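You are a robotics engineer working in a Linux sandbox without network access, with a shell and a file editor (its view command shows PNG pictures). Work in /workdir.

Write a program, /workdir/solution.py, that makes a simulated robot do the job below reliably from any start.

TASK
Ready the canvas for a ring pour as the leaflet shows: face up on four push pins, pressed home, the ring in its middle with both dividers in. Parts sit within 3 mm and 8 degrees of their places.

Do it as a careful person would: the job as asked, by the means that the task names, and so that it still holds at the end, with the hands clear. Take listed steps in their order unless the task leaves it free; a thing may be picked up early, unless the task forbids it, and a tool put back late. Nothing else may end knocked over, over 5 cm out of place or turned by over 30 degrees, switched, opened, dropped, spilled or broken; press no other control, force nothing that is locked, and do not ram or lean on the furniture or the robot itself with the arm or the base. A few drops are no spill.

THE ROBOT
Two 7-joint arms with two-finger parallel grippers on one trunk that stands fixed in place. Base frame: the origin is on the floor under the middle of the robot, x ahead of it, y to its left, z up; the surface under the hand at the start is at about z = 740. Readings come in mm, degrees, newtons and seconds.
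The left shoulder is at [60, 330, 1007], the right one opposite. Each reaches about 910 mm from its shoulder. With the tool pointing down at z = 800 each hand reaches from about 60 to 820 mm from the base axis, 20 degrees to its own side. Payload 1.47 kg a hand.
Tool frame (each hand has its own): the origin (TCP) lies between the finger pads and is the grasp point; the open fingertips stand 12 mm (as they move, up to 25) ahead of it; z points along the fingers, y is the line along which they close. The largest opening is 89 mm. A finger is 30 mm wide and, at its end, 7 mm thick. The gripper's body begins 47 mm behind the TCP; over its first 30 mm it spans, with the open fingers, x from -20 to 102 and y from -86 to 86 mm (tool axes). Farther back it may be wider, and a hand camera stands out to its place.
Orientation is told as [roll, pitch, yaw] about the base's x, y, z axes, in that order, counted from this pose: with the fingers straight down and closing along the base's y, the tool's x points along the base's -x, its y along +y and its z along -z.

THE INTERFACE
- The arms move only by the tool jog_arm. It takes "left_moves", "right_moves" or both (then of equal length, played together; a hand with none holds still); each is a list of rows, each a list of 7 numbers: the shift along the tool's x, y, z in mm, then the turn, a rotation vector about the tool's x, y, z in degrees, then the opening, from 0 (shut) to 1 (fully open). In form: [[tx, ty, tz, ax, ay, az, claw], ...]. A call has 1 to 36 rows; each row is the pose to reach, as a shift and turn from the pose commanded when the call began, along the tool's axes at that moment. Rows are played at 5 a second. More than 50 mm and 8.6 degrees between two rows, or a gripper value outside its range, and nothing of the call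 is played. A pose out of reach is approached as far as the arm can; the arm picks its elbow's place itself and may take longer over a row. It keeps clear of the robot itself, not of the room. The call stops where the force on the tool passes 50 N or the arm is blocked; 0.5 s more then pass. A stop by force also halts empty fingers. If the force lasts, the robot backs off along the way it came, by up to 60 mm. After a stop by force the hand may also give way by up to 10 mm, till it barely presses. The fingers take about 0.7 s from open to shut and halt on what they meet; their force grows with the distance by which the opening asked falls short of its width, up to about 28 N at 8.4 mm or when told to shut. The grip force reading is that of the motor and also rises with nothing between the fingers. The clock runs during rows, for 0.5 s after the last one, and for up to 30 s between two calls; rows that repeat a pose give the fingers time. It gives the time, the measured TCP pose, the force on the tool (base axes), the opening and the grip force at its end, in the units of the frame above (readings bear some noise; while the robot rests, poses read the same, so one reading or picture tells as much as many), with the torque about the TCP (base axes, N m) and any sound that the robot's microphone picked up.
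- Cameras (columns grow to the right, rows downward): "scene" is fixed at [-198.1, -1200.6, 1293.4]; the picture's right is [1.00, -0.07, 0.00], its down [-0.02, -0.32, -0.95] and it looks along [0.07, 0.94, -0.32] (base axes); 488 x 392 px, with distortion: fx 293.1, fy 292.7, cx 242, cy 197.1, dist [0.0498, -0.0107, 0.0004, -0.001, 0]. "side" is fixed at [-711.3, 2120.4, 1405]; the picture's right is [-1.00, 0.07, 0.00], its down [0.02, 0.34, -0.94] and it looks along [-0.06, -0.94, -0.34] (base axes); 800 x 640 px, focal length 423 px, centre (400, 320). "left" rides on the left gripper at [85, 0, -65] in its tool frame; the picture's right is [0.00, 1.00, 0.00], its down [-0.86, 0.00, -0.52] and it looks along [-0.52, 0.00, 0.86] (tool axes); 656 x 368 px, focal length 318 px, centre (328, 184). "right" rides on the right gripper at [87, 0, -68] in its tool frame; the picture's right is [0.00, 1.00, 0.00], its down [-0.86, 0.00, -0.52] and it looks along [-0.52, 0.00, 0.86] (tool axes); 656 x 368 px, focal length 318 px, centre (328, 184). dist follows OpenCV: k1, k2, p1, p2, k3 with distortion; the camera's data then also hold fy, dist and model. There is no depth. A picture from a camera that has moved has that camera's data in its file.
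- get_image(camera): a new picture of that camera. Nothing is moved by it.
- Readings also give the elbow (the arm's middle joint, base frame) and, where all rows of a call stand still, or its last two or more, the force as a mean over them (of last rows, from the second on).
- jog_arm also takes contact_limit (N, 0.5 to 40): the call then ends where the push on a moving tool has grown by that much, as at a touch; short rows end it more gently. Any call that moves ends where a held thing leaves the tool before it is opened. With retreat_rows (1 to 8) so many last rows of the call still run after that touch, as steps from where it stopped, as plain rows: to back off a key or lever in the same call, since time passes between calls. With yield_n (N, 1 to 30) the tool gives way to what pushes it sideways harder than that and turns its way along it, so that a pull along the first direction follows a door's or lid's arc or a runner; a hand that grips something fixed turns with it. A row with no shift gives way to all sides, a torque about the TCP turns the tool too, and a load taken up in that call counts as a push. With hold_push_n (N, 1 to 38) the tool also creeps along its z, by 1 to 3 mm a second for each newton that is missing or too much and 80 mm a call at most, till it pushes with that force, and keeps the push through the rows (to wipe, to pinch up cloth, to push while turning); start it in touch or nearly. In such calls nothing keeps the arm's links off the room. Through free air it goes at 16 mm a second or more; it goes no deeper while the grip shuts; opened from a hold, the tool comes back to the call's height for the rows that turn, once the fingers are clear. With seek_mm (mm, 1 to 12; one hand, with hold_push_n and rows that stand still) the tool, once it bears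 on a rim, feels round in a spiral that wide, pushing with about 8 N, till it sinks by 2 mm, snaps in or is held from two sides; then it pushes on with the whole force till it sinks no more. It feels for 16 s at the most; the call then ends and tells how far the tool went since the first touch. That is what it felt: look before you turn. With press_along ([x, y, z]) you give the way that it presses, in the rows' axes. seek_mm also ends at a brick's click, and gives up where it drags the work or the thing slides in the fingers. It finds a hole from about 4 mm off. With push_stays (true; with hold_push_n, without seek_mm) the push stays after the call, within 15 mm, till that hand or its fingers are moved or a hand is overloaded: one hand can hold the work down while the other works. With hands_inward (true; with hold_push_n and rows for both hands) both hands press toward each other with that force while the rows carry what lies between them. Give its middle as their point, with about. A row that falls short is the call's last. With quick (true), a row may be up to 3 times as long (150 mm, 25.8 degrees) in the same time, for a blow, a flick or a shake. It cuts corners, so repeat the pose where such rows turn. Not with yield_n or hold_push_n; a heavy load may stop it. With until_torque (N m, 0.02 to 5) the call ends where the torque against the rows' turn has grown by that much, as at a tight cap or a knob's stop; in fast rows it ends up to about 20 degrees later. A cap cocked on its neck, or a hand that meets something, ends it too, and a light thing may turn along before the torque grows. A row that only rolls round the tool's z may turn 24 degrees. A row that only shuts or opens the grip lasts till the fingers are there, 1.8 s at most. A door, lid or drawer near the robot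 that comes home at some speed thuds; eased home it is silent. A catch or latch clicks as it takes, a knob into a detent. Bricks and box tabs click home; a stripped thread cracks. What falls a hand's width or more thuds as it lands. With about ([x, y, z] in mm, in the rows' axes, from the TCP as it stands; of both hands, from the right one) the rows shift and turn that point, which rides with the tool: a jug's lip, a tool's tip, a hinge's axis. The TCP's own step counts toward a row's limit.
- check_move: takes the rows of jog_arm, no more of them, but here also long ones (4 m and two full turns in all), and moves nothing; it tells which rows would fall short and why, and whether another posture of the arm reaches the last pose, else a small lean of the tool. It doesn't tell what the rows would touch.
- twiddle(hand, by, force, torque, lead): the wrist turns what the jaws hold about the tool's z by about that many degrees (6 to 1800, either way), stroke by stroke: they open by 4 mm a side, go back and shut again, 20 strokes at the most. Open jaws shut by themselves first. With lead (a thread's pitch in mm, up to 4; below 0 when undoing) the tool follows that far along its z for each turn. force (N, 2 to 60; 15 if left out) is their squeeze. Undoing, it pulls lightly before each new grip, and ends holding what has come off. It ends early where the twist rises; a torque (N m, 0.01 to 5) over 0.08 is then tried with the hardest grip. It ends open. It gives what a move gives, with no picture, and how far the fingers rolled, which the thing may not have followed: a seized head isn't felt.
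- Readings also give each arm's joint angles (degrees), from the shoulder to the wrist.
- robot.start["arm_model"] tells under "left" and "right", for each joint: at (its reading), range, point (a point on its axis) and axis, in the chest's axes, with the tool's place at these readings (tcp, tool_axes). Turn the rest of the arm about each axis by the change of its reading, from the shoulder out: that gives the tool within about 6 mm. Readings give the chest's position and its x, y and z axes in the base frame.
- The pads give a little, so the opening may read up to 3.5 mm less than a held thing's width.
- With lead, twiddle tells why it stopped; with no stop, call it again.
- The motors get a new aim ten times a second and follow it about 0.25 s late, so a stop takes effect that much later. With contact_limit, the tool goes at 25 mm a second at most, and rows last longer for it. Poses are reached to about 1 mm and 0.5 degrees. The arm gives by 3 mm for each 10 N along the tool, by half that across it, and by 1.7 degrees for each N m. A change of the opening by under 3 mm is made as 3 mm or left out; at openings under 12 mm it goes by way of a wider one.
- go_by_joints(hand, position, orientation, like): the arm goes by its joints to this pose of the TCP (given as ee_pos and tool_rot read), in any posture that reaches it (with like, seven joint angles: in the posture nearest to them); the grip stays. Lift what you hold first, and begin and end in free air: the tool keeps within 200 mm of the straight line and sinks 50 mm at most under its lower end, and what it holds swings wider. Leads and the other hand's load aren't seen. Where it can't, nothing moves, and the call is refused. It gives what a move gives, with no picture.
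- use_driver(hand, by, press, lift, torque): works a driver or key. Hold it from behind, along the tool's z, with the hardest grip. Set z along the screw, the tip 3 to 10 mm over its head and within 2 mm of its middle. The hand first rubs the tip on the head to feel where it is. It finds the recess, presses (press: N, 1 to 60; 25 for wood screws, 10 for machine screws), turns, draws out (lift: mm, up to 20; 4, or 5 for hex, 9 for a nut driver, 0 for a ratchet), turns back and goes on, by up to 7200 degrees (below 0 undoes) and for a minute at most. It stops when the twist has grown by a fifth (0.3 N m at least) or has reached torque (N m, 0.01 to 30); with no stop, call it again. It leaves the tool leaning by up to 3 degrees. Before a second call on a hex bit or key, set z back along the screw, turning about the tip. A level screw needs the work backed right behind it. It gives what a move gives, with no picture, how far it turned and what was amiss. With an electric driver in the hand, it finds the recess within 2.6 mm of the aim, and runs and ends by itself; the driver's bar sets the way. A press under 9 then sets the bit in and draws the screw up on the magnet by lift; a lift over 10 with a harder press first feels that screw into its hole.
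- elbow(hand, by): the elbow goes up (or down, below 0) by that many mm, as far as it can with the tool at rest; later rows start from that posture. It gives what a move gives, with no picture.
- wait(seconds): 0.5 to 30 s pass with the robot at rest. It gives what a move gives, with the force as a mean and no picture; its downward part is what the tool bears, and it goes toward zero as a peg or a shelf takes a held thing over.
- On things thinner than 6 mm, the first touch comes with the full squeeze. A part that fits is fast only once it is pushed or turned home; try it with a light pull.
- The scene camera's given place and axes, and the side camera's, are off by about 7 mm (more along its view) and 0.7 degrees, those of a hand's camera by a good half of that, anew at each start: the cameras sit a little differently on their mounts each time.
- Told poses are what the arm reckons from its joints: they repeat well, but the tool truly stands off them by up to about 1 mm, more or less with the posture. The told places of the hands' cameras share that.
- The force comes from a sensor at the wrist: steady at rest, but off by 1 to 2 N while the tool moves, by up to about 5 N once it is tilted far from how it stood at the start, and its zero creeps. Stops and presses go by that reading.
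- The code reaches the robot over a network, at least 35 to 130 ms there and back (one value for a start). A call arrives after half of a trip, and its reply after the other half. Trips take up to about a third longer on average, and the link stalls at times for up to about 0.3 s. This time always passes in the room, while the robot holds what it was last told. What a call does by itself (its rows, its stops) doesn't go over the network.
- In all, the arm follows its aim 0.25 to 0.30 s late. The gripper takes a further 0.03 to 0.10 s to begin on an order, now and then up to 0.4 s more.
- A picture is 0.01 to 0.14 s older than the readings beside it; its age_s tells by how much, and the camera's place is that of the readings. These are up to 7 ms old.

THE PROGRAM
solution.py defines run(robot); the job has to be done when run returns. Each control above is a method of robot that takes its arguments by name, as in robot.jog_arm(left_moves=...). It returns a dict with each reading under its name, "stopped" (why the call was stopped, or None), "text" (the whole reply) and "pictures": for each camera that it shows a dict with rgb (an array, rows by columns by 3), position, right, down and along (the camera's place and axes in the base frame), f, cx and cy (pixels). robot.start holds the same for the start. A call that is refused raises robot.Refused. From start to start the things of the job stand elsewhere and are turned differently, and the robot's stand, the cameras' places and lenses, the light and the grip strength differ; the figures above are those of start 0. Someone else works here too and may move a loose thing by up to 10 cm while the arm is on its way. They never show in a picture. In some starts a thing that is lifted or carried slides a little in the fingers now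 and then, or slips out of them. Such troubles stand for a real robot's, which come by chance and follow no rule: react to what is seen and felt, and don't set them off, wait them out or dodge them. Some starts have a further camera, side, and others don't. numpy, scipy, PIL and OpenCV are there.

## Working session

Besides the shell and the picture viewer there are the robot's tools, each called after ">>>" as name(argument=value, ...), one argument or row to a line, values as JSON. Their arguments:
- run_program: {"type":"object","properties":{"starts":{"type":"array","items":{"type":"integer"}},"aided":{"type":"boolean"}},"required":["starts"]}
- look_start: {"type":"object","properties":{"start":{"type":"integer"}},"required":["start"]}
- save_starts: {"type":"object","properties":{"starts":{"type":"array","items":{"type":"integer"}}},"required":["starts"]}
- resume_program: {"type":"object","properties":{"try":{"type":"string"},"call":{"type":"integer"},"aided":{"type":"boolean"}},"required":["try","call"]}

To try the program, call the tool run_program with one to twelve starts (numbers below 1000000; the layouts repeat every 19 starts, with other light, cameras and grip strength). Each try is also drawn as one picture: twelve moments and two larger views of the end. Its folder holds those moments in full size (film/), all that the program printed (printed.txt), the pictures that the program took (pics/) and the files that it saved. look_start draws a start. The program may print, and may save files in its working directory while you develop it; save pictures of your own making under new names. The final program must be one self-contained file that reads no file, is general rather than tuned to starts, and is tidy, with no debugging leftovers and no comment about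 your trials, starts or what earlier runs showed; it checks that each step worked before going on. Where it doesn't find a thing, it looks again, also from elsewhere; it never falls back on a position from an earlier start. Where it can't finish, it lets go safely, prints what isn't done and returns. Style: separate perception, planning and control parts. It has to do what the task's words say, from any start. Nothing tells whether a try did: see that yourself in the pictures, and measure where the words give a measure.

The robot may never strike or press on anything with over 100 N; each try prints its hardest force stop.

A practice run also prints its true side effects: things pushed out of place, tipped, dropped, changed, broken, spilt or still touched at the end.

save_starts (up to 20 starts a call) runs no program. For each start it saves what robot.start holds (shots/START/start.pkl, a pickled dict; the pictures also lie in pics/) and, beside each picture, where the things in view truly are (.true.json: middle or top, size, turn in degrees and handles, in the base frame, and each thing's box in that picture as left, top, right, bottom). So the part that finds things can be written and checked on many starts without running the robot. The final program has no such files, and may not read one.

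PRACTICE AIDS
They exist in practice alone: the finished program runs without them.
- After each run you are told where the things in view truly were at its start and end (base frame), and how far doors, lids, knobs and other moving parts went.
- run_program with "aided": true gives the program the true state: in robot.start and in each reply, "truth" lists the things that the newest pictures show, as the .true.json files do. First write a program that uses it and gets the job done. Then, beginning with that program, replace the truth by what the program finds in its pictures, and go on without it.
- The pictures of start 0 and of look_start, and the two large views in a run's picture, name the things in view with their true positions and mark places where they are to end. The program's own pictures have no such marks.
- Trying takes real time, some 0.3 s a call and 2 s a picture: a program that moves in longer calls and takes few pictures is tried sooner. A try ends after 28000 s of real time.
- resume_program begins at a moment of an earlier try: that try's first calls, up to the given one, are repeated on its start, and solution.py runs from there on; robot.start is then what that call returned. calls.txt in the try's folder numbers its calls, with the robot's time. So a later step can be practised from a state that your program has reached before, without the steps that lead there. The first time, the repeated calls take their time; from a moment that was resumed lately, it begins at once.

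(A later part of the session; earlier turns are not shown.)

```bash
cd /workdir && cat mkf.py && python mkf.py && wc -l solution.py && sed -n 1,420p solution.py
```

```text
import re,ast
parts=[open(f'/workdir/src/{n}.py').read().strip('\n') for n in 'a_head a_const b_geom c_vision d_parts e_kin f_plan g_arm h_job i_run'.split()]
text=parts[0]+'\n\n'+'\n\n\n'.join(parts[1:])+'\n'
text='\n'.join(l for l in text.split('\n') if not re.search(r'(?<![\w.])(log|trace|truth)\(|# DEBUG',l))
text=re.sub(r'\n{4,}','\n\n\n',text)
ast.parse(text); open('/workdir/solution.py','w').write(text); print(text.count('\n'),'lines; longest',max(map(len,text.split('\n'))))
2451 lines; longest 130
2451 solution.py
"""Ready a canvas for a ring pour.

One hand picks each lying push pin and passes it to the other, which presses it into a corner of
the frame. The hands then turn the canvas over between them, the ring goes into the middle, and
the pink and the teal divider go into the ring. All lengths are mm, in the robot's base frame.
"""
import copy
from contextlib import suppress
from dataclasses import dataclass

import cv2
import numpy as np
from scipy import ndimage
from scipy.optimize import least_squares
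from scipy.spatial import cKDTree
from scipy.spatial.transform import Rotation

# The things of the job
TABLE_Z, BOARD_Z = 740.0, 746.0
BOARD_HALF = np.array([167.5, 380.0])
BLOCK_HALF, BLOCK_HEIGHT = 42.0, 12.0
BLOCK_ON_BOARD = 230.0                      # how far the wooden block stands left of the board's middle
CANVAS_HALF, CANVAS_HEIGHT = 101.6, 18.0
CANVAS_ON_BOARD = 20.0                      # how far the canvas belongs beyond the board's middle
WOOD_HALF, WELL_HALF, HOLE_HALF = 92.6, 73.5, 86.3
CLOTH = 1.5
PIN_PROFILE = np.array([[-20.5, 7.95], [-17.6, 7.95], [-15.2, 5.7],    # (place on the axis, radius), head first
                        [-4.0, 6.0], [-1.55, 9.45], [1.55, 9.45]])
PIN_HEAD, (PIN_SEAT, PIN_RADIUS), PIN_TIP = PIN_PROFILE[0, 0], PIN_PROFILE[-1], 11.55
PIN_LENGTH = PIN_SEAT - PIN_HEAD            # what stands out of the frame
RING_RADIUS, RING_BORE, RING_HEIGHT = 28.9, 26.1, 46.0
RIB_HALF, RIB_SPAN = 4.0, (22.0, 25.0)        # the ribs to each side of a groove, at the ring's top
DIVIDER_HALF, DIVIDER_HEIGHT, DIVIDER_THICKNESS = 25.5, 60.0, 2.4
DIVIDER_TOP = 61.6                          # how high it stands over the canvas when it is in
DIVIDER_TURNS = {"pink": -90.0, "teal": 0.0}    # the way that each runs across the canvas
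STAND_HALF, STAND_HEIGHT = (35.5, 16.0), 16.0

# The grippers
FULL_OPENING = 89.0
PAD_HALF = 15.0
FINGER_REACH = np.array([[0, 19, 30, 45, 60, 70, 89], [24.5, 25.3, 25.1, 23.7, 21.2, 18.8, 12.5]])
CAMERA_PLACE = np.array([86.0, 0.0, -66.5])
CAMERA_SIGHT = np.array([-0.517, 0.0, 0.856])
TRAVEL_Z = 880.0


# ======================================================================================
# Geometry
# ======================================================================================

EX, EY, EZ = np.eye(3)
TOOL_DOWN = np.diag([-1.0, 1.0, -1.0])


class Miss(Exception):
    """A step went wrong, and may be tried again after a new look."""


class Fumble(Miss):
    """The fingers didn't get hold of a thing."""


def unit(v):
    v = np.asarray(v, float)
    return v / np.linalg.norm(v)


def heading(degrees):
    a = np.radians(degrees)
    return np.array([np.cos(a), np.sin(a), 0.0])


def bearing(v):
    return np.degrees(np.arctan2(v[1], v[0]))


def wrap(degrees, period=360.0):
    return (degrees + period / 2) % period - period / 2


def turn(axis, degrees):
    return Rotation.from_rotvec(unit(axis) * np.radians(degrees)).as_matrix()


def rotvec(matrix):
    return Rotation.from_matrix(matrix).as_rotvec(degrees=True)


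def frame(z, x):
    """Axes (as columns) with the given z, and x as near to the given one as may be."""
    z = unit(z)
    x = unit(x - z * np.dot(x, z))
    return np.column_stack([x, np.cross(z, x), z])


def tool_axes(yaw, pitch=0.0, roll=0.0):
    return Rotation.from_euler("xyz", [roll, pitch, yaw], degrees=True).as_matrix() @ TOOL_DOWN


def at_height(point, z):
    return np.array([point[0], point[1], z], float)


def level(v):
    return unit(at_height(v, 0.0))


def meeting_point(eyes, points, near):
    """Where the lines from the eyes through the points come closest; near settles it if they run alike."""
    normal, target = 0.01 * np.eye(3), 0.01 * near
    for eye, point in zip(eyes, points):
        across = np.eye(3) - np.outer(unit(point - eye), unit(point - eye))
        normal, target = normal + across, target + across @ point
    return np.linalg.solve(normal, target)


def gap(a, b):
    """The distance between two places, seen from above."""
    return np.linalg.norm((np.asarray(a) - b)[..., :2], axis=-1)


# ======================================================================================
# Perception: cameras
# ======================================================================================

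class Mount:
    """How a hand camera truly sits, as a correction to what the robot tells of it."""

    SPREAD = np.array([4.0, 4.0, 6.0, 0.6, 0.6, 0.6, 0.01])

    def __init__(self):
        self.error = np.zeros(7)    # shift, turn (degrees), relative focal length
        self.gains = np.ones(3, np.float32)    # white balance


class View:
    """A picture, with its camera's place and the corners of the gripper's parts that stand before it."""

    def __init__(self, picture, mount, offset=0.0, fingers=()):
        rgb = np.asarray(picture["rgb"])
        self.focal, self.centre = float(picture["f"]), np.array([picture["cx"], picture["cy"]], float)
        if picture.get("dist") is not None:
            lens = np.array([[self.focal, 0, self.centre[0]], [0, picture.get("fy", self.focal), self.centre[1]], [0, 0, 1]])
            ideal = lens.copy()
            ideal[1, 1] = self.focal
            rgb = cv2.undistort(rgb, lens, np.asarray(picture["dist"], float), None, ideal)
        self.rgb = rgb.astype(np.float32)
        self.told_position = np.array(picture["position"], float) - offset
        self.told_axes = Rotation.from_matrix(
            np.column_stack([picture["right"], picture["down"], picture["along"]])).as_matrix()
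        self.grey = self.rgb.mean(axis=2)
        balanced = cv2.GaussianBlur(self.rgb, (0, 0), 0.7) * mount.gains
        shades = np.log(np.minimum(balanced, 255 * mount.gains.min()) + 8)    # what is overexposed stays white
        self.red, self.blue = shades[..., 0] - shades[..., 1], shades[..., 2] - shades[..., 1]    # each against green
        self.mount, self.fingers = mount, fingers

    def camera(self):
        error = self.mount.error
        axes = self.told_axes @ Rotation.from_rotvec(error[3:6], degrees=True).as_matrix()
        return self.told_position + self.told_axes @ error[:3], axes, self.focal * (1 + error[6])

    @property
    def position(self):
        return self.camera()[0]

    def project(self, points):
        position, axes, focal = self.camera()
        local = (np.asarray(points) - position) @ axes
        return self.centre - 0.5 + focal * local[..., :2] / np.maximum(local[..., 2:], 1.0)

    def scale(self, point):
        """Pixels to a mm at that place."""
        return self.focal / np.linalg.norm(point - self.position)

    def rays(self, pixels):
        _, axes, focal = self.camera()
        flat = (np.asarray(pixels, float) - self.centre + 0.5) / focal
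        rays = np.concatenate([flat, np.ones_like(flat[..., :1])], -1) @ axes.T
        return rays / np.linalg.norm(rays, axis=-1, keepdims=True)

    def on_level(self, pixels, z):
        rays, position = self.rays(pixels), self.position
        return position + rays * (z - position[2]) / np.minimum(rays[..., 2:], -1e-3)

    def holds(self, pixels, border=3):
        height, width = self.rgb.shape[:2]
        return ((pixels[..., 0] > border) & (pixels[..., 0] < width - 1 - border)
                & (pixels[..., 1] > border) & (pixels[..., 1] < height - 1 - border))

    def plan(self, image, centre, reach, step, fill=0.0):
        """The image as a square map of the level through centre: rows along x, columns along y."""
        ticks = np.arange(-reach, reach + step / 2, step)
        grid = np.stack(np.meshgrid(ticks, ticks, [0.0], indexing="ij"), -1)[:, :, 0] + centre
        pixels = self.project(grid).astype(np.float32)
        return cv2.remap(image, pixels[..., 0], pixels[..., 1], cv2.INTER_LINEAR, borderValue=fill), grid

    def colours(self, pixels):
        return np.stack([sample(self.rgb[..., c], pixels) for c in range(3)], -1)

    def cover(self, hulls, shape, origin=(0, 0)):
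        """The pixels that convex solids cover."""
        mask = np.zeros(shape, np.uint8)
        for hull in hulls:
            corners = np.round(np.clip(self.project(hull) - origin, -3000, 3000) * 8).astype(np.int32)
            cv2.fillConvexPoly(mask, cv2.convexHull(corners), 1, shift=3)
        return mask

    def on_finger(self, pixels):
        """Whether pixels are as dark as the grippers' fingers."""
        return sample(self.grey, pixels) < 0.33 * np.median(self.grey)


def sample(image, pixels):
    return ndimage.map_coordinates(image, [pixels[..., 1], pixels[..., 0]], order=1, mode="nearest")


def find_edges(view, image, points, tangents, outwards, reach, least):
    """Where the image rises most steeply, going outwards across a model's edge.

    Gives the pixels, the edge's normals in the picture, and which of the points have such a rise.
    """
    pixels = view.project(points)
    along = view.project(points + 0.1 * tangents) - pixels
    along /= np.linalg.norm(along, axis=1, keepdims=True) + 1e-9
    normals = along[:, ::-1] * [1, -1]
    normals *= np.sign(np.sum(normals * (view.project(points + 0.1 * outwards) - pixels), 1))[:, None]
    steps = np.arange(-reach - 3, reach + 3.01, 0.25)
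    spots = (pixels[:, None, None] + normals[:, None, None] * steps[:, None, None]
             + along[:, None, None] * np.arange(-1.5, 1.6, 1.0)[:, None])
    slope = 4 * ndimage.gaussian_filter1d(sample(image, spots).mean(2), 3.0, axis=1, order=1, mode="nearest")
    peak = 12 + np.argmax(slope[:, 12:-12], axis=1)
    before, top, after = (slope[np.arange(len(peak)), peak + k] for k in (-1, 0, 1))
    offset = steps[peak] + 0.125 * np.clip((after - before) / np.maximum(2 * top - before - after, 1e-9), -1, 1)
    found = pixels + normals * offset[:, None]
    return found, normals, (top > least) & (top >= before) & (top >= after) & view.holds(found)


def colour_step(view, found, normals):
    """Moves edge pixels to where the colour is half way between that of the two sides."""
    steps = np.arange(-2.5, 2.51, 0.25)
    colours = view.colours(found[:, None] + normals[:, None] * steps[:, None])
    change = colours[:, -1] - colours[:, 0]
    share = np.sum((colours - colours[:, :1]) * change[:, None], -1) / (np.sum(change ** 2, -1)[:, None] + 1e-6)
    return found + normals * (2.625 - 0.25 * np.clip(share, 0, 1).sum(1))[:, None]


def edge_misfit(view, points, found, normals):
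    return np.sum((view.project(points) - found) * normals, axis=1)


# ======================================================================================
# Perception: the canvas
# ======================================================================================

class Square:
    """A level square: the middle of its top face, and its turn."""

    def __init__(self, centre, yaw):
        self.centre, self.yaw = np.array(centre, float), float(yaw)

    @property
    def axes(self):
        return turn(EZ, self.yaw)

    def moved(self, by):
        return Square(self.centre + by[:3], self.yaw + by[3])

    def turned_like(self, other):
        """The same square, with its turn counted from the side that is nearest to the other's."""
        return Square(self.centre, other.yaw + wrap(self.yaw - other.yaw, 90))

    def point(self, x, y, z=0.0):
        return self.centre + self.axes @ [x, y, z]

    def local(self, points):
        return (np.asarray(points) - self.centre) @ self.axes

    def within(self, point, half):
        return bool(np.all(np.abs(self.local(point)[:2]) < half))

    def top(self, half, inner=-1.0):
        """Points all over a top face of that half size, leaving out a hole of the half size inner."""
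        ticks = [np.linspace(-h, h, int(h / 2) + 2) for h in np.broadcast_to(half, 2)]
        grid = np.stack(np.meshgrid(*ticks, [0.0]), -1).reshape(-1, 3)
        return self.centre + grid[np.abs(grid).max(1) > inner] @ self.axes.T

    def outline(self, half, count=18):
        """Points round a square of that half side, with their tangents and outward directions."""
        spots = np.linspace(-half + 8, half - 8, count)
        outwards = np.repeat([heading(self.yaw + 90 * k) for k in range(4)], count, axis=0)
        tangents = np.cross(EZ, outwards)
        return self.centre + half * outwards + np.tile(spots, 4)[:, None] * tangents, tangents, outwards


def match_square(view, image, z, zones, step=3.0):
    """The best match of a square pattern on a level. zones: (from, to, value) by distance from its middle."""
    middle = view.on_level(view.centre, z)
    plan, grid = view.plan(image, middle, 450, step, fill=float(np.median(image)))
    size = int(max(zone[1] for zone in zones) * 1.42 / step)
    ticks = np.arange(-size, size + 1) * step
    x, y = np.meshgrid(ticks, ticks, indexing="ij")
    best = (-1.0, None)
    for yaw in range(-45, 45, 3):
        c, s, _ = heading(yaw)
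        distance = np.maximum(abs(x * c + y * s), abs(y * c - x * s))
        pattern, mask = np.zeros(x.shape, np.float32), np.zeros(x.shape, np.float32)
        for near, far, value in zones:
            zone = (distance >= near) & (distance < far)
            pattern[zone], mask[zone] = value, 1
        pattern = (pattern - pattern[mask > 0].mean()) * mask
        total, squares = (cv2.matchTemplate(p, mask, cv2.TM_CCORR) for p in (plan, plan * plan))
        spread = np.maximum(squares - total * total / mask.sum(), 0) + mask.sum() * 0.03 ** 2
        score = cv2.matchTemplate(plan, pattern, cv2.TM_CCORR) / np.sqrt(spread * np.sum(pattern ** 2))
        i, j = np.unravel_index(np.argmax(score), score.shape)
        if score[i, j] > best[0]:
            best = (float(score[i, j]), Square(grid[i + size, j + size], yaw))
    return best


def spot_frame(view):
    """The face-down canvas, roughly: a wooden square between white cloth. Gives (score, square)."""
    return match_square(view, view.red - view.blue, BOARD_Z + CANVAS_HEIGHT,
                        [(0, WELL_HALF - 12, 0.0), (WELL_HALF + 2, WOOD_HALF - 2, 1.0), (WOOD_HALF + 2, 108, -0.1)])


def spot_face(view):
    """The face-up canvas, roughly: a plain white square on the blue board. Gives (score, square)."""
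    shade = np.log(np.maximum(view.grey, np.percentile(view.grey, 40)) + 8)
    return match_square(view, shade, BOARD_Z + PIN_LENGTH + CANVAS_HEIGHT,
                        [(55, CANVAS_HALF - 3, 1.0), (CANVAS_HALF + 4, CANVAS_HALF + 18, 0.0)])


def spot_block(view):
    """The wooden block on the blue board, roughly. Gives (score, square)."""
    return match_square(view, view.blue, BOARD_Z + BLOCK_HEIGHT,
                        [(0, BLOCK_HALF - 2, 0.0), (BLOCK_HALF + 6, BLOCK_HALF + 26, 1.0)])


def frame_edges(view, square, reach):
    """Where the wood of the frame meets the cloth that is folded over it."""
    points, tangents, outwards = square.outline(WOOD_HALF)
    found, normals, good = find_edges(view, np.log(view.rgb[..., 2] + 8), points, tangents, outwards, reach, 0.05)
    warmth, grey = view.red - view.blue, view.grey
    inner, outer = (view.project(points + d * outwards) - view.project(points) + found for d in (-4.0, 4.0))
    good &= (sample(warmth, inner) - sample(warmth, outer) > 0.15) & (sample(grey, inner) > 0.4 * sample(grey, outer))
    return square.local(points), found, normals, good


def edges_on_board(view, square, reach, half, height):
    """The outline of a box against the board: its far top edges and its near bottom edges."""
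    points, tangents, outwards = square.outline(half)
    points[np.sum((view.position - points) * outwards, 1) > 0, 2] -= height
    blueness = view.blue - view.red
    found, normals, good = find_edges(view, blueness, points, tangents, outwards, reach, 0.025)
    found = colour_step(view, found, normals)
    good &= (sample(blueness, found + 4 * normals) > 0.1) & ~view.on_finger(found - 3 * normals)
    return square.local(points), found, normals, good


def block_edges(view, square, reach):
    return edges_on_board(view, square, reach, BLOCK_HALF, BLOCK_HEIGHT)


def face_edges(view, square, reach):
    return edges_on_board(view, square, reach, CANVAS_HALF, CANVAS_HEIGHT)


def fit_square(views, square, edges_of, reaches=(7, 3), mounts=(), loose=(1, 1, 0, 1)):
    """Fits a square, and the given mounts with it, to its edges in the views. loose: which of x, y, z, yaw.

    Gives the square and the share that was seen where it should be, of the worse pair of opposite sides.
    """
    for reach in reaches:
        edges = [edges_of(view, square, reach) for view in views]
        begin = square

        def misfit(x):
            for k, mount in enumerate(mounts):
                mount.error = x[4 + 7 * k:11 + 7 * k].copy()
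            trial = begin.moved(x[:4] * loose)
            parts = [edge_misfit(view, trial.centre + points @ trial.axes.T, found, normals)[good]
                     for view, (points, found, normals, good) in zip(views, edges)]
            parts += [mount.error / Mount.SPREAD for mount in mounts]
            return np.concatenate(parts + [0.02 * x[:4]])

        guess = np.concatenate([np.zeros(4)] + [mount.error for mount in mounts])
        scale = np.concatenate([np.ones(4)] + [Mount.SPREAD for _ in mounts])
        x = least_squares(misfit, guess, loss="soft_l1", f_scale=0.7, x_scale=scale).x
        seen = np.concatenate([edge[3] for edge in edges])
        seen[seen] = np.abs(misfit(x)[:seen.sum()]) < 1.2
        square = begin.moved(x[:4] * loose)
    return square, seen.reshape(2 * len(views), 2, -1).mean(axis=(0, 2)).min()


def white_balance(views, square):
    """The gains that make the cloth inside the frame white."""
    points = np.concatenate([square.outline(half)[0] for half in (20, 35, 50)]) - [0, 0, 16]
    colours = np.concatenate([view.colours(view.project(points)) for view in views])
    white = np.median(colours / colours.mean(axis=1, keepdims=True), axis=0)
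    return (1 / white).astype(np.float32)


# ======================================================================================
# Perception: pins, ring and dividers
# ======================================================================================

class Body:
    """A rigid part with a pose. Its kinds tell their shape (hulls, outline) and their colour."""

    def __init__(self, centre, axes):
        self.centre, self.axes = np.array(centre, float), axes
        self.support = 0.0    # how much of its outline the last fit found

    def placed(self, centre, axes=None):
        other = copy.copy(self)
        other.centre, other.axes = np.array(centre, float), self.axes if axes is None else axes
        return other

    def carried(self, old, new):
        """The part after the pose that it is fixed in has gone from old to new."""
```

```bash
cd /workdir && sed -n 420,900p solution.py
```

```text
        """The part after the pose that it is fixed in has gone from old to new."""
        spin = new[1] @ old[1].T
        return self.placed(new[0] + spin @ (self.centre - old[0]), spin @ self.axes)

    def world(self, points):
        return self.centre + np.asarray(points) @ self.axes.T

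    def circle(self, radius, height, count):
        angles = np.linspace(0, 2 * np.pi, count, endpoint=False)
        return self.world(np.column_stack([radius * np.cos(angles), radius * np.sin(angles), np.full(count, height)]))

    @property
    def middle(self):
        points = np.concatenate(self.hulls())
        return (points.min(0) + points.max(0)) / 2

    def edges(self, view, reach):
        """The points of the outline that no finger covers or backs, and the edges found for them."""
        points, tangents, outwards = self.outline(view.position)
        found, normals, good = find_edges(view, -self.colour(view), points, tangents, outwards, reach, 0.05)
        found = colour_step(view, found, normals)
        free = ~view.on_finger(np.where(good[:, None], found, view.project(points)) + 2.5 * normals)
        return points[free], found[free], normals[free], good[free]

    def fit(self, views, reaches=(5, 3, 2, 2), firm=()):
        """The part fitted to its outline in the views. firm: the shifts (0-2) and turns (3-5) that are known."""
        weights = np.array([2.0 if k in firm else 0.04 for k in range(6)])
        x = np.zeros(6)

        def moved(x):
            return self.placed(self.world(x[:3]), self.axes @ Rotation.from_rotvec(x[3:], degrees=True).as_matrix())

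        for reach in reaches:
            begin = moved(x)
            edges = [begin.edges(view, reach) for view in views]

            def misfit(x):
                trial = moved(x)
                return np.concatenate([
                    edge_misfit(view, trial.world((points - begin.centre) @ begin.axes), found, normals)[good]
                    for view, (points, found, normals, good) in zip(views, edges)])

            def cost(x):
                errors = misfit(x)
                return np.r_[np.sign(errors) * 0.7 * np.sqrt(np.log1p((errors / 0.7) ** 2)), weights * x]

            x = least_squares(cost, x, max_nfev=15).x
        fitted = moved(x)
        looked = max(20 * len(views), sum(len(edge[3]) for edge in edges))
        fitted.support = np.sum(np.exp(-(misfit(x) / 0.8) ** 2)) / looked
        return fitted

    def match(self, view, reach, colour=None):
        """Slides the part across the view by up to reach mm, onto its colour. Gives (score, part)."""
        colour = self.colour(view) if colour is None else colour
        middle = self.middle
        spot, scale = view.project(middle), view.scale(middle)
        size = min(int(1.2 * np.abs(view.project(np.concatenate(self.hulls())) - spot).max()) + 4, 200)
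        reach, corner = int(reach * scale) + 1, np.round(np.clip(spot, -3000, 3000)).astype(int) - size
        body = view.cover(self.hulls(), (2 * size + 1,) * 2, corner).astype(np.float32)
        halo = cv2.dilate(body, np.ones((2 * (size // 8) + 3,) * 2)) - body
        shift = np.float32([[1, 0, reach - corner[0]], [0, 1, reach - corner[1]]])
        window = cv2.warpAffine(colour.astype(np.float32), shift, (2 * (size + reach) + 1,) * 2)
        score = cv2.matchTemplate(window, (body - 0.7 * halo) / max(body.sum(), 1), cv2.TM_CCORR)
        i, j = np.unravel_index(np.argmax(score), score.shape)
        found = view.position + view.rays(spot + [j - reach, i - reach]) * view.focal / scale
        return float(score[i, j]), self.placed(self.centre + found - middle)

    def triangulate(self, views, reach, firm=()):
        """The pose of the part, which is within reach of this one, from two or more views."""
        middles = [self.match(view, reach)[1].middle for view in views]
        found = self.placed(self.centre - self.middle + meeting_point([view.position for view in views], middles, self.middle))
        return max((guess.fit(views, firm=firm) for guess in (self, found)), key=lambda part: part.support)


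class Pin(Body):
    """A push pin, from the middle of its wide flange; its z is the way that the needle points."""

    ON_FLOOR = (0, 4)

    @classmethod
    def lying(cls, middle, yaw, floor):
        flange = middle - (PIN_HEAD + PIN_SEAT) / 2 * heading(yaw)
        return cls(at_height(flange, floor + PIN_RADIUS), frame(heading(yaw) + 0.08 * EZ, EZ))

    @classmethod
    def leaning(cls, middle, yaw, rise):
        axis = turn(heading(yaw - 90), rise) @ heading(yaw)
        return cls(middle - (PIN_HEAD + PIN_SEAT) / 2 * axis, frame(axis, EZ))

    @classmethod
    def seated(cls, hole):
        return cls(hole + PIN_SEAT * EZ, frame(-EZ, EX))

    @property
    def axis(self):
        return self.axes[:, 2]

    @property
    def middle(self):
        return self.along((PIN_HEAD + PIN_SEAT) / 2)

    def along(self, distance):
        return self.centre + distance * self.axis

    def hulls(self):
        rims = [self.circle(radius, height, 20) for height, radius in PIN_PROFILE]
        return [np.concatenate(pair) for pair in zip(rims, rims[1:])]

    def surface(self):
        return np.concatenate(self.hulls() + [[self.along(h) for h in np.linspace(PIN_SEAT, PIN_TIP, 5)]])

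    def outline(self, eye):
        """Points of the body's outline as seen from eye, with tangents and outward directions."""
        spokes = self.circle(1.0, 0.0, 40) - self.centre
        points, tangents, cores = [], [], []
        for k, core in ((0, 0), (1, 0), (4, 4), (5, 4)):
            points.append(self.along(PIN_PROFILE[k, 0]) + PIN_PROFILE[k, 1] * spokes)
            tangents.append(np.cross(self.axis, spokes))
            cores.append(np.tile(self.along(PIN_PROFILE[core:core + 2, 0].mean()), (len(spokes), 1)))
        beside = unit(np.cross(self.axis, self.centre - eye))
        for k, count in ((0, 2), (2, 7), (4, 2)):
            for h in np.linspace(PIN_PROFILE[k, 0], PIN_PROFILE[k + 1, 0], count + 2)[1:-1]:
                points.append(self.along(h) + np.interp(h, *PIN_PROFILE.T) * np.array([beside, -beside]))
                tangents.append([self.axis] * 2)
                cores.append([self.along(h)] * 2)
        points, tangents, cores = (np.concatenate(part) for part in (points, tangents, cores))
        rays = (points - eye) / np.linalg.norm(points - eye, axis=1, keepdims=True)
        outwards = np.cross(rays, tangents)
        strength = np.linalg.norm(outwards, axis=1)
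        outwards *= (np.sign(np.sum(outwards * (points - cores), 1)) / (strength + 1e-9))[:, None]
        probes = (points + 0.15 * outwards - self.centre)[:, None] + rays[:, None] * np.arange(-28, 28, 0.4)[:, None]
        heights = probes @ self.axis
        radii = np.sqrt(np.maximum(np.sum(probes ** 2, -1) - heights ** 2, 0))
        free = ~np.any(radii < np.interp(heights, *PIN_PROFILE.T, left=-1, right=-1), axis=1) & (strength > 0.4)
        return points[free], tangents[free], outwards[free]

    @staticmethod
    def colour(view):
        return np.clip((view.red + 0.6 * view.blue - 0.02) / 0.45, 0, 1)


class Ring(Body):
    """The pouring ring, from the middle of its top; its z is up and its x points at a groove."""

    UPRIGHT = (3, 4)
    shut = False    # whether its grooves are shut at the upper end, so that it is in truth upside down

    @classmethod
    def standing(cls, place, floor, yaw=0.0):
        return cls(at_height(place, floor + RING_HEIGHT), turn(EZ, yaw))

    @classmethod
    def lying(cls, middle, yaw, rise=0.0):
        axis = turn(heading(yaw - 90), rise) @ heading(yaw)
        return cls(middle + RING_HEIGHT / 2 * axis, frame(axis, EZ))

    @property
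    def stands(self):
        return self.axes[2, 2] > 0.7

    @property
    def upright(self):
        return self.axes[2, 2] > 0.99 and not self.shut

    def hulls(self):
        return [np.concatenate([self.circle(RING_RADIUS, height, 24) for height in (0, -RING_HEIGHT)])]

    def surface(self):
        return np.concatenate([self.circle(RING_RADIUS, height, 48) for height in np.linspace(0, -RING_HEIGHT, 5)])

    def outline(self, eye):
        """The rims, where of the end and the wall that meet there just one shows, and the sides of the wall."""
        axis, spokes = self.axes[:, 2], self.circle(1.0, 0.0, 60) - self.centre
        beside = unit(np.cross(axis, self.centre - eye))
        rows = [(self.centre + RING_RADIUS * side - depth * axis, axis, side) for side in (beside, -beside)
                for depth in range(4, 45, 4) if abs(unit(eye - self.centre) @ axis) < 0.7]
        for middle, end in ((self.centre, axis), (self.centre - RING_HEIGHT * axis, -axis)):
            rows += [(middle + RING_RADIUS * spoke, np.cross(axis, spoke), spoke + end) for spoke in spokes
                     if ((eye - middle) @ spoke > RING_RADIUS) != ((eye - middle) @ end > 0)]
        return np.array(rows).transpose(1, 0, 2)

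    def edges(self, view, reach):
        """Its outline; where it stands on the board, against which that is faint, the inner edge of its lit rim."""
        if self.centre[2] > BOARD_Z + RING_HEIGHT + CANVAS_HEIGHT + 10 or self.axes[2, 2] < 0.99:
            return super().edges(view, reach)
        outwards = self.circle(1.0, 0.0, 60) - self.centre
        points = self.centre + RING_BORE * outwards
        tangents = np.cross(self.axes[:, 2], outwards)
        return points, *find_edges(view, np.log(view.grey + 8), points, tangents, outwards, reach, 0.03)

    @staticmethod
    def darkness(view):
        shade = np.log((cv2.GaussianBlur(view.grey, (0, 0), 0.7) + 8) / (np.percentile(view.grey, 70) + 8))
        return np.clip(-0.3 - 1.6 * shade, 0, 1) * (np.abs(view.red) < 0.3)

    def colour(self, view):
        """How dark the pixels are; for a toppled ring, which may lie in deep shade, how like its middle in hue."""
        if self.axes[2, 2] > 0.99:
            return self.darkness(view)
        hues = cv2.GaussianBlur(np.dstack([view.red, view.blue]), (0, 0), 1.0)
        pixels = view.project(self.middle) + np.mgrid[-12:13, -12:13].T
        own = [np.median(sample(hue, pixels)) for hue in (view.red, view.blue)]
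        return np.exp(-np.sum(((hues - own) / [0.055, 0.12]) ** 2, -1)) * np.minimum(2 * self.darkness(view) + 0.3, 1)

    def groove_yaw(self, views):
        """The bearing of a groove; the ribs to each side of the grooves show as bright lines."""
        yaws = np.arange(-45, 45, 0.5)
        ribs = np.array([[r, side * RIB_HALF, 0.0] for r in np.linspace(*RIB_SPAN, 6) for side in (-1, 1)])
        ribs = np.concatenate([ribs @ turn(EZ, 90 * k).T for k in range(4)])
        points = self.centre + np.array([ribs @ turn(EZ, yaw).T for yaw in yaws])
        score = np.zeros(len(yaws))
        for view in views:
            shade = np.log(view.grey + 8)
            ridges = cv2.GaussianBlur(shade, (0, 0), 0.7) - cv2.GaussianBlur(shade, (0, 0), 2.0)
            score += np.clip(sample(ridges, view.project(points)), -0.1, 0.1).mean(1)
        return yaws[np.argmax(score)]

    def grooves_look_shut(self, views):
        """Whether the grooves' upper ends are as bright as the rim; open ones are dark."""
        rim, groove = (self.circle(radius, 0.0, 4) for radius in ((RING_RADIUS + RING_BORE) / 2, np.mean(RIB_SPAN)))
        ratios = [sample(view.grey + 8, view.project(groove)) / sample(view.grey + 8, view.project(rim)) for view in views]
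        return np.median(np.abs(np.log(ratios))) < 0.25


class Divider(Body):
    """A divider, from the middle of its top edge; its x runs along that edge and its z down the plate."""

    def __init__(self, name, centre, axes, bare=DIVIDER_HEIGHT):
        super().__init__(centre, axes)
        self.name, self.bare = name, bare    # bare: how far down from its top it can be seen

    @property
    def face(self):
        """The direction of its upper face."""
        return self.axes[:, 1] * np.sign(self.axes[2, 1] + 1e-9)

    @property
    def upright(self):
        return self.axes[2, 2] < -0.98

    def hulls(self):
        return [self.world([[x, y, z] for x in (-DIVIDER_HALF, DIVIDER_HALF) for y in (-1, 1) for z in (0, self.bare)])]

    def surface(self):
        return self.world([[x, 0, z] for x in np.linspace(-DIVIDER_HALF, DIVIDER_HALF, 14) for z in np.linspace(0, self.bare, 9)])

    def laid_flat(self):
        down = level(self.axes[:, 2])
        return self.placed(self.middle - self.bare / 2 * down, frame(down, level(self.axes[:, 0])))

    def agreement(self, views, patches):
        """How well the plate covers just the patches of its colour, from 0 to 1."""
        covers = [view.cover(self.hulls(), patch.shape) > 0 for view, patch in zip(views, patches)]
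        return (sum(np.sum(cover & patch) for cover, patch in zip(covers, patches))
                / max(sum(np.sum(cover | patch) for cover, patch in zip(covers, patches)), 1))

    def right_way_up(self, views):
        """The plate with its top at the proper end: the pink one's slot comes from the top, the teal one's from below."""
        def slot(depths):
            lines = self.world([[[x, 0, z] for z in depths] for x in (-6, -1, 0, 1, 6)])
            shades = np.array([sample(self.colour(view), view.project(lines)).mean(1) for view in views])
            return np.sum(shades[:, [0, 4]].mean(1) - shades[:, 1:4].min(1))

        if (slot(np.arange(3.0, 26)) > slot(np.arange(35.0, 58))) == (self.name == "pink"):
            return self
        return self.placed(self.world([0, 0, DIVIDER_HEIGHT]), self.axes @ turn(EY, 180))

    def outline(self, eye):
        across = [x for x in np.linspace(-DIVIDER_HALF + 3, DIVIDER_HALF - 3, 16) if abs(x) > 6]
        down = np.arange(2.0, self.bare - 5, 2.5)
        rows = [([x, 0, 0], -EZ) for x in across]
        rows += [([side * DIVIDER_HALF, 0, z], side * EX) for z in down for side in (-1, 1)]
        if self.bare == DIVIDER_HEIGHT:
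            rows += [([x, 0, DIVIDER_HEIGHT], EZ) for x in across]
        points, outwards = self.world([row[0] for row in rows]), np.array([row[1] for row in rows]) @ self.axes.T
        normal = self.axes[:, 1] * np.sign((eye - self.centre) @ self.axes[:, 1] + 1e-9)
        rim_shows = np.sum((eye - points) * outwards, 1) > 0
        return points + np.where(rim_shows[:, None], -normal, normal), np.cross(normal, outwards), outwards

    def colour(self, view):
        if self.name == "pink":
            return np.clip((view.red + view.blue - 0.15) / 0.35, 0, 1)
        return np.clip((-view.red - 0.5 * view.blue - 0.1) / 0.25, 0, 1)


def spot_pins(view, scene):
    """The middles of the pins in a view that aren't in the frame, roughly."""
    red, spots = Pin.colour(view), []
    count, labels = cv2.connectedComponents((red > 0.6).astype(np.uint8))
    pinkness = ndimage.mean(view.blue - 0.2 * view.red, labels, np.arange(count))
    red[pinkness[labels] > 0] = 0
    for part in [*scene.seated_pins(), *scene.dividers.values()]:
        red[cv2.dilate(view.cover(part.hulls(), red.shape), np.ones((5, 5))) > 0] = 0
    for _ in range(12):
        depth = cv2.distanceTransform((red > 0.6).astype(np.uint8), cv2.DIST_L2, 3)
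        if depth.max() < 2.5:
            break
        pixel = np.array(np.unravel_index(np.argmax(depth), depth.shape)[::-1], float)
        floor = scene.floor(view.on_level(pixel, BOARD_Z + PIN_RADIUS))
        middle = view.on_level(pixel, floor + PIN_RADIUS)
        score, pin = max((Pin.lying(middle, yaw, floor).match(view, 12, red) for yaw in range(0, 360, 30)),
                         key=lambda match: match[0])
        red[cv2.dilate(view.cover(pin.hulls(), red.shape), np.ones((3, 3))) > 0] = 0
        cv2.circle(red, tuple(int(v) for v in pixel), 2, 0, -1)
        if score > 0.55 and scene.board.within(middle, BOARD_HALF + 120):
            spots.append(view.on_level(view.project(pin.middle), floor + PIN_RADIUS))
    return spots


def measure_loose_pin(views, middle, floor):
    """The pose of the pin that the first view shows at about that place: lying, standing or leaning."""
    matches = sorted((Pin.lying(middle, yaw, floor).match(views[0], 6) for yaw in range(0, 360, 15)),
                     key=lambda match: -match[0])
    best = matches[0][1]
    other_way = next(pin for _, pin in matches if pin.axis @ best.axis < -0.7)
    guesses = [Pin.lying(views[0].on_level(views[0].project(pin.middle), floor + PIN_RADIUS), bearing(pin.axis), floor)
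               .fit(views[:1], (5, 3), Pin.ON_FLOOR) for pin in (best, other_way)]
    guesses += [Pin(at_height(middle, floor - PIN_HEAD), np.eye(3)), Pin.seated(at_height(middle, floor + 3))]
    fits = [pin.triangulate(views, 10) for pin in guesses]
    if max(pin.support for pin in fits) < 0.7:
        guesses = [Pin.leaning(middle + 5 * EZ, yaw, rise) for yaw in range(0, 360, 30) for rise in (-55, -28, 28, 55)]
        guesses.sort(key=lambda pin: -sum(pin.match(view, 12)[0] for view in views))
        fits += [pin.triangulate(views, 12) for pin in guesses[:4]]
    return max(fits, key=lambda pin: pin.support)


def spot_ring(view, surface, half):
    """The ring on a level surface of that half size, roughly, and as if it stood. Gives (score, ring)."""
    step, dark = 2.0, Ring.darkness(view).astype(np.float32)
    dark[cv2.dilate(view.cover(view.fingers, dark.shape), np.ones((15, 15))) > 0] = 0
    plans = [view.plan(dark, surface.centre + rise * EZ, np.max(half) + 40, step) for rise in (RING_HEIGHT, 23, 3)]
    footprint, places = np.min([plan for plan, _ in plans], axis=0), plans[0][1][20:-20, 20:-20]
    radius = step * np.hypot(*np.mgrid[-20:21, -20:21])
    wall, halo = (radius > 20) & (radius < RING_RADIUS - 1), (radius > RING_RADIUS + 3) & (radius < 40)
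    score = cv2.matchTemplate(footprint, np.float32(wall / wall.sum() - halo / halo.sum()), cv2.TM_CCORR)
    score[np.any(np.abs(surface.local(places)[..., :2]) > half, axis=-1)] = 0
    i, j = np.unravel_index(np.argmax(score), score.shape)
    ring = Ring.standing(places[i, j], surface.centre[2]).fit([view], (4, 2), firm=(2, *Ring.UPRIGHT, 5))
    return float(score[i, j]), ring


def toppled_ring(views, middle):
    """The pose of a ring that lies or leans round about that middle."""
    guesses = [Ring.lying(middle, yaw, rise) for rise in (0, 30, 60) for yaw in range(0, 360 if rise else 180, 20)]
    guesses.sort(key=lambda ring: -sum(ring.match(view, 15)[0] for view in views))
    ring = max((guess.triangulate(views, 15, firm=(5,)) for guess in guesses[:5]), key=lambda fit: fit.support)
    axis = ring.axes[:, 2] * np.sign(ring.axes[2, 2] + 1e-9)
    return ring.placed(ring.middle + RING_HEIGHT / 2 * axis, frame(axis, EZ))


def divider_patch(view, name, board):
    """The pixels that show a divider on or beside the board."""
    colour = Divider(name, board.centre, board.axes).colour(view)
    count, labels, stats, middles = cv2.connectedComponentsWithStats((colour > 0.6).astype(np.uint8))
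    places = view.on_level(middles, BOARD_Z + 30)
    areas = stats[:, cv2.CC_STAT_AREA] * (ndimage.mean(view.blue - 0.2 * view.red, labels, np.arange(count)) > 0)
    areas[0] = 0
    areas *= np.all(np.abs(board.local(places)[:, :2]) < BOARD_HALF + [8, 50], axis=1) & (areas > 25)
    return ((areas > 0) & (gap(places, places[np.argmax(areas)]) < 60))[labels]


def patch_place(view, patch, z):
    return view.on_level(np.argwhere(patch).mean(0)[::-1], z)


def standing_divider(view, name, board, patch):
    """The divider that the patch would show if it stood in its stand, roughly."""
    bare, top = DIVIDER_HEIGHT - STAND_HEIGHT, BOARD_Z + DIVIDER_HEIGHT
    plate = Divider(name, at_height(patch_place(view, patch, top - bare / 2), top), frame(-EZ, board.axes[:, 0]), bare)
    plate.centre = view.on_level(view.project(plate.match(view, 15)[1].centre), top)
    return plate.fit([view], (4, 2), firm=(2, 3, 4))


def stray_divider(views, patches, name, middle):
    """The pose of a divider that lies or leans anyhow, or stands with its lower part hidden, round that middle."""
    upright = np.array([frame(-EZ, heading(yaw)) for yaw in range(0, 180, 6)])
    anyhow = np.array([turn(heading(way), lean) @ frame(heading(yaw), heading(yaw + 90)) for yaw in range(0, 180, 10)
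                       for lean in range(0, 91, 15) for way in np.linspace(0, 360, lean // 4 + 1, endpoint=False)])
    shades, guesses = [cv2.GaussianBlur(np.float32(patch), (0, 0), 2.0) for patch in patches], []
    for bare, turns, count in ((DIVIDER_HEIGHT, anyhow, 5), (40.0, upright, 1), (20.0, upright, 1)):
        rim = np.array([[x, 0, z] for x in (-1, -0.4, 0.4, 1) for z in (-1, -0.4, 0.4, 1) if 1 in (abs(x), abs(z))])
        points = middle + np.concatenate([rim * ([DIVIDER_HALF, 0, bare / 2] + margin * np.ones(3))
                                          for margin in (-3, 3)]) @ turns.transpose(0, 2, 1)
        score = sum(sample(shade, view.project(points)) for view, shade in zip(views, shades)) @ np.repeat([1, -1], len(rim))
        guesses += [Divider(name, middle - bare / 2 * turns[k][:, 2], turns[k], bare) for k in np.argsort(-score)[:count]]
    fits = [guess.fit(views, (9, 6, 3, 2)) for guess in guesses]
    plate = max(fits, key=lambda fit: fit.support + fit.agreement(views, patches) + 0.15 * (fit.bare < DIVIDER_HEIGHT))
    if plate.face[2] > 0.997:
        plate = plate.laid_flat()
    return plate.right_way_up(views) if plate.bare == DIVIDER_HEIGHT else plate


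def spot_fitted(views, name, ring, canvas):
    """The divider of that name if the views show it right down in its own grooves, else None."""
    top, yaws = ring.centre + (DIVIDER_TOP - RING_HEIGHT) * EZ, canvas.yaw + DIVIDER_TURNS[name] + np.arange(-15, 15.1, 0.5)
    plate = Divider(name, top, frame(-EZ, EX), DIVIDER_TOP - RING_HEIGHT)
    along = np.array([x for x in np.linspace(-22, 22, 12) if abs(x) > 7])
    edges = top - 0.5 * EZ + along[:, None] * np.array([heading(yaw) for yaw in yaws])[:, None]
    score = np.min([sample(plate.colour(view), view.project(edges)).mean(1) for view in views], axis=0)
    plate.axes = frame(-EZ, heading(np.average(yaws, weights=np.maximum(score - 0.5 * score.max(), 0) + 1e-9)))
    fitted = plate.fit(views, (6, 3, 2), firm=(0, 1, 3, 4, 5))
    shown = score.max() > max(0.5, 1.3 * score[[0, -1]].max())
    return plate if shown and fitted.support > 0.08 and abs(fitted.centre[2] - top[2]) < 4.0 else None


class Scene:
    """What is known of the things on the board."""

    CORNERS = ((1, 1), (-1, 1), (1, -1), (-1, -1))

    def __init__(self, canvas, block):
        self.canvas, self.block = canvas, block
        self.board = Square(block.point(0, -BLOCK_ON_BOARD, -BLOCK_HEIGHT), canvas.yaw)
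        self.home = Square(self.board.point(CANVAS_ON_BOARD, 0), self.board.yaw)
        self.face_up = False
        self.filled = []     # the corners of the frame that have their pin
        self.loose = []      # the other pins
        self.ring = None
        self.dividers = {}   # those that aren't in the ring
        self.fitted = []     # the names of those in the ring
        self.stands = []
        self.checked = False    # whether the ring on the canvas has been seen since anything went wrong

    def hole(self, corner):
        return self.canvas.point(corner[0] * HOLE_HALF, corner[1] * HOLE_HALF)

    def seated_pins(self):
        return [] if self.face_up else [Pin.seated(self.hole(corner)) for corner in self.filled]

    def divider_seat(self, name):
        """A divider as it stands in the ring's grooves."""
        yaw = self.canvas.yaw + DIVIDER_TURNS[name]
        yaw += wrap(bearing(self.ring.axes[:, 0]) - yaw, 90)
        return Divider(name, at_height(self.ring.centre, self.canvas.centre[2] + DIVIDER_TOP),
                       frame(-EZ, heading(yaw)), DIVIDER_TOP - RING_HEIGHT)

    def ring_is_centred(self, tolerance):
        """Whether the ring is within so many mm of the canvas's middle, and turned by under 2.5 times as many degrees."""
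        return (self.ring.upright and gap(self.ring.centre, self.canvas.centre) < tolerance
                and abs(wrap(bearing(self.ring.axes[:, 0]) - self.canvas.yaw, 90)) < 2.5 * tolerance)

    def floor(self, place):
        """The level on which a thing lies at that place."""
        if self.canvas.within(place, WELL_HALF) and not self.face_up:
            return BOARD_Z + CLOTH
        for square, half in [(self.canvas, CANVAS_HALF), (self.block, BLOCK_HALF), (self.board, BOARD_HALF)]:
            if square.within(place, half):
                return square.centre[2]
        return TABLE_Z

    def obstacles(self, but=()):
        """Points on all that a hand may hit; the space beyond the board, where the leaflet leans, counts too."""
        y, z = np.meshgrid(np.arange(-400, 401, 12.0), np.arange(0, 271, 12.0))
        beyond = np.stack([BOARD_HALF[0] + 12 + 0.45 * z, y, z], -1).reshape(-1, 3)
        clouds = [self.board.centre + beyond @ self.board.axes.T, self.block.top(BLOCK_HALF)]
        clouds += [stand.top(STAND_HALF) for stand in self.stands]
        if self.canvas not in but:
            clouds.append(self.canvas.top(CANVAS_HALF, -1.0 if self.face_up else WELL_HALF - 3))
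            clouds += [pin.surface() for pin in self.seated_pins()]
        parts = [*self.loose, *self.dividers.values(), self.ring]
        if self.ring is not None and self.ring not in but:
            parts += [self.divider_seat(name) for name in self.fitted]
        return np.concatenate(clouds + [part.surface() for part in parts if part is not None and part not in but])


# ======================================================================================
# Planning: the arms' reach
# ======================================================================================

class Kinematics:
    """The joint model of one arm, for choosing motions that stay within the joints' ranges."""

    def __init__(self, start, name):
        model = start["arm_model"][name]
        chest, axes = np.array(start["chest position"]), np.array(start["chest axes"])
        self.zero = np.array(model["at"], float)
        self.limits = np.array(model["range"], float)
        self.limits[3, 0] = 20.0    # the arm keeps its elbow bent
        self.points = chest + np.array(model["point"]) @ axes
        self.axes = np.array([unit(a) for a in np.array(model["axis"]) @ axes])
```

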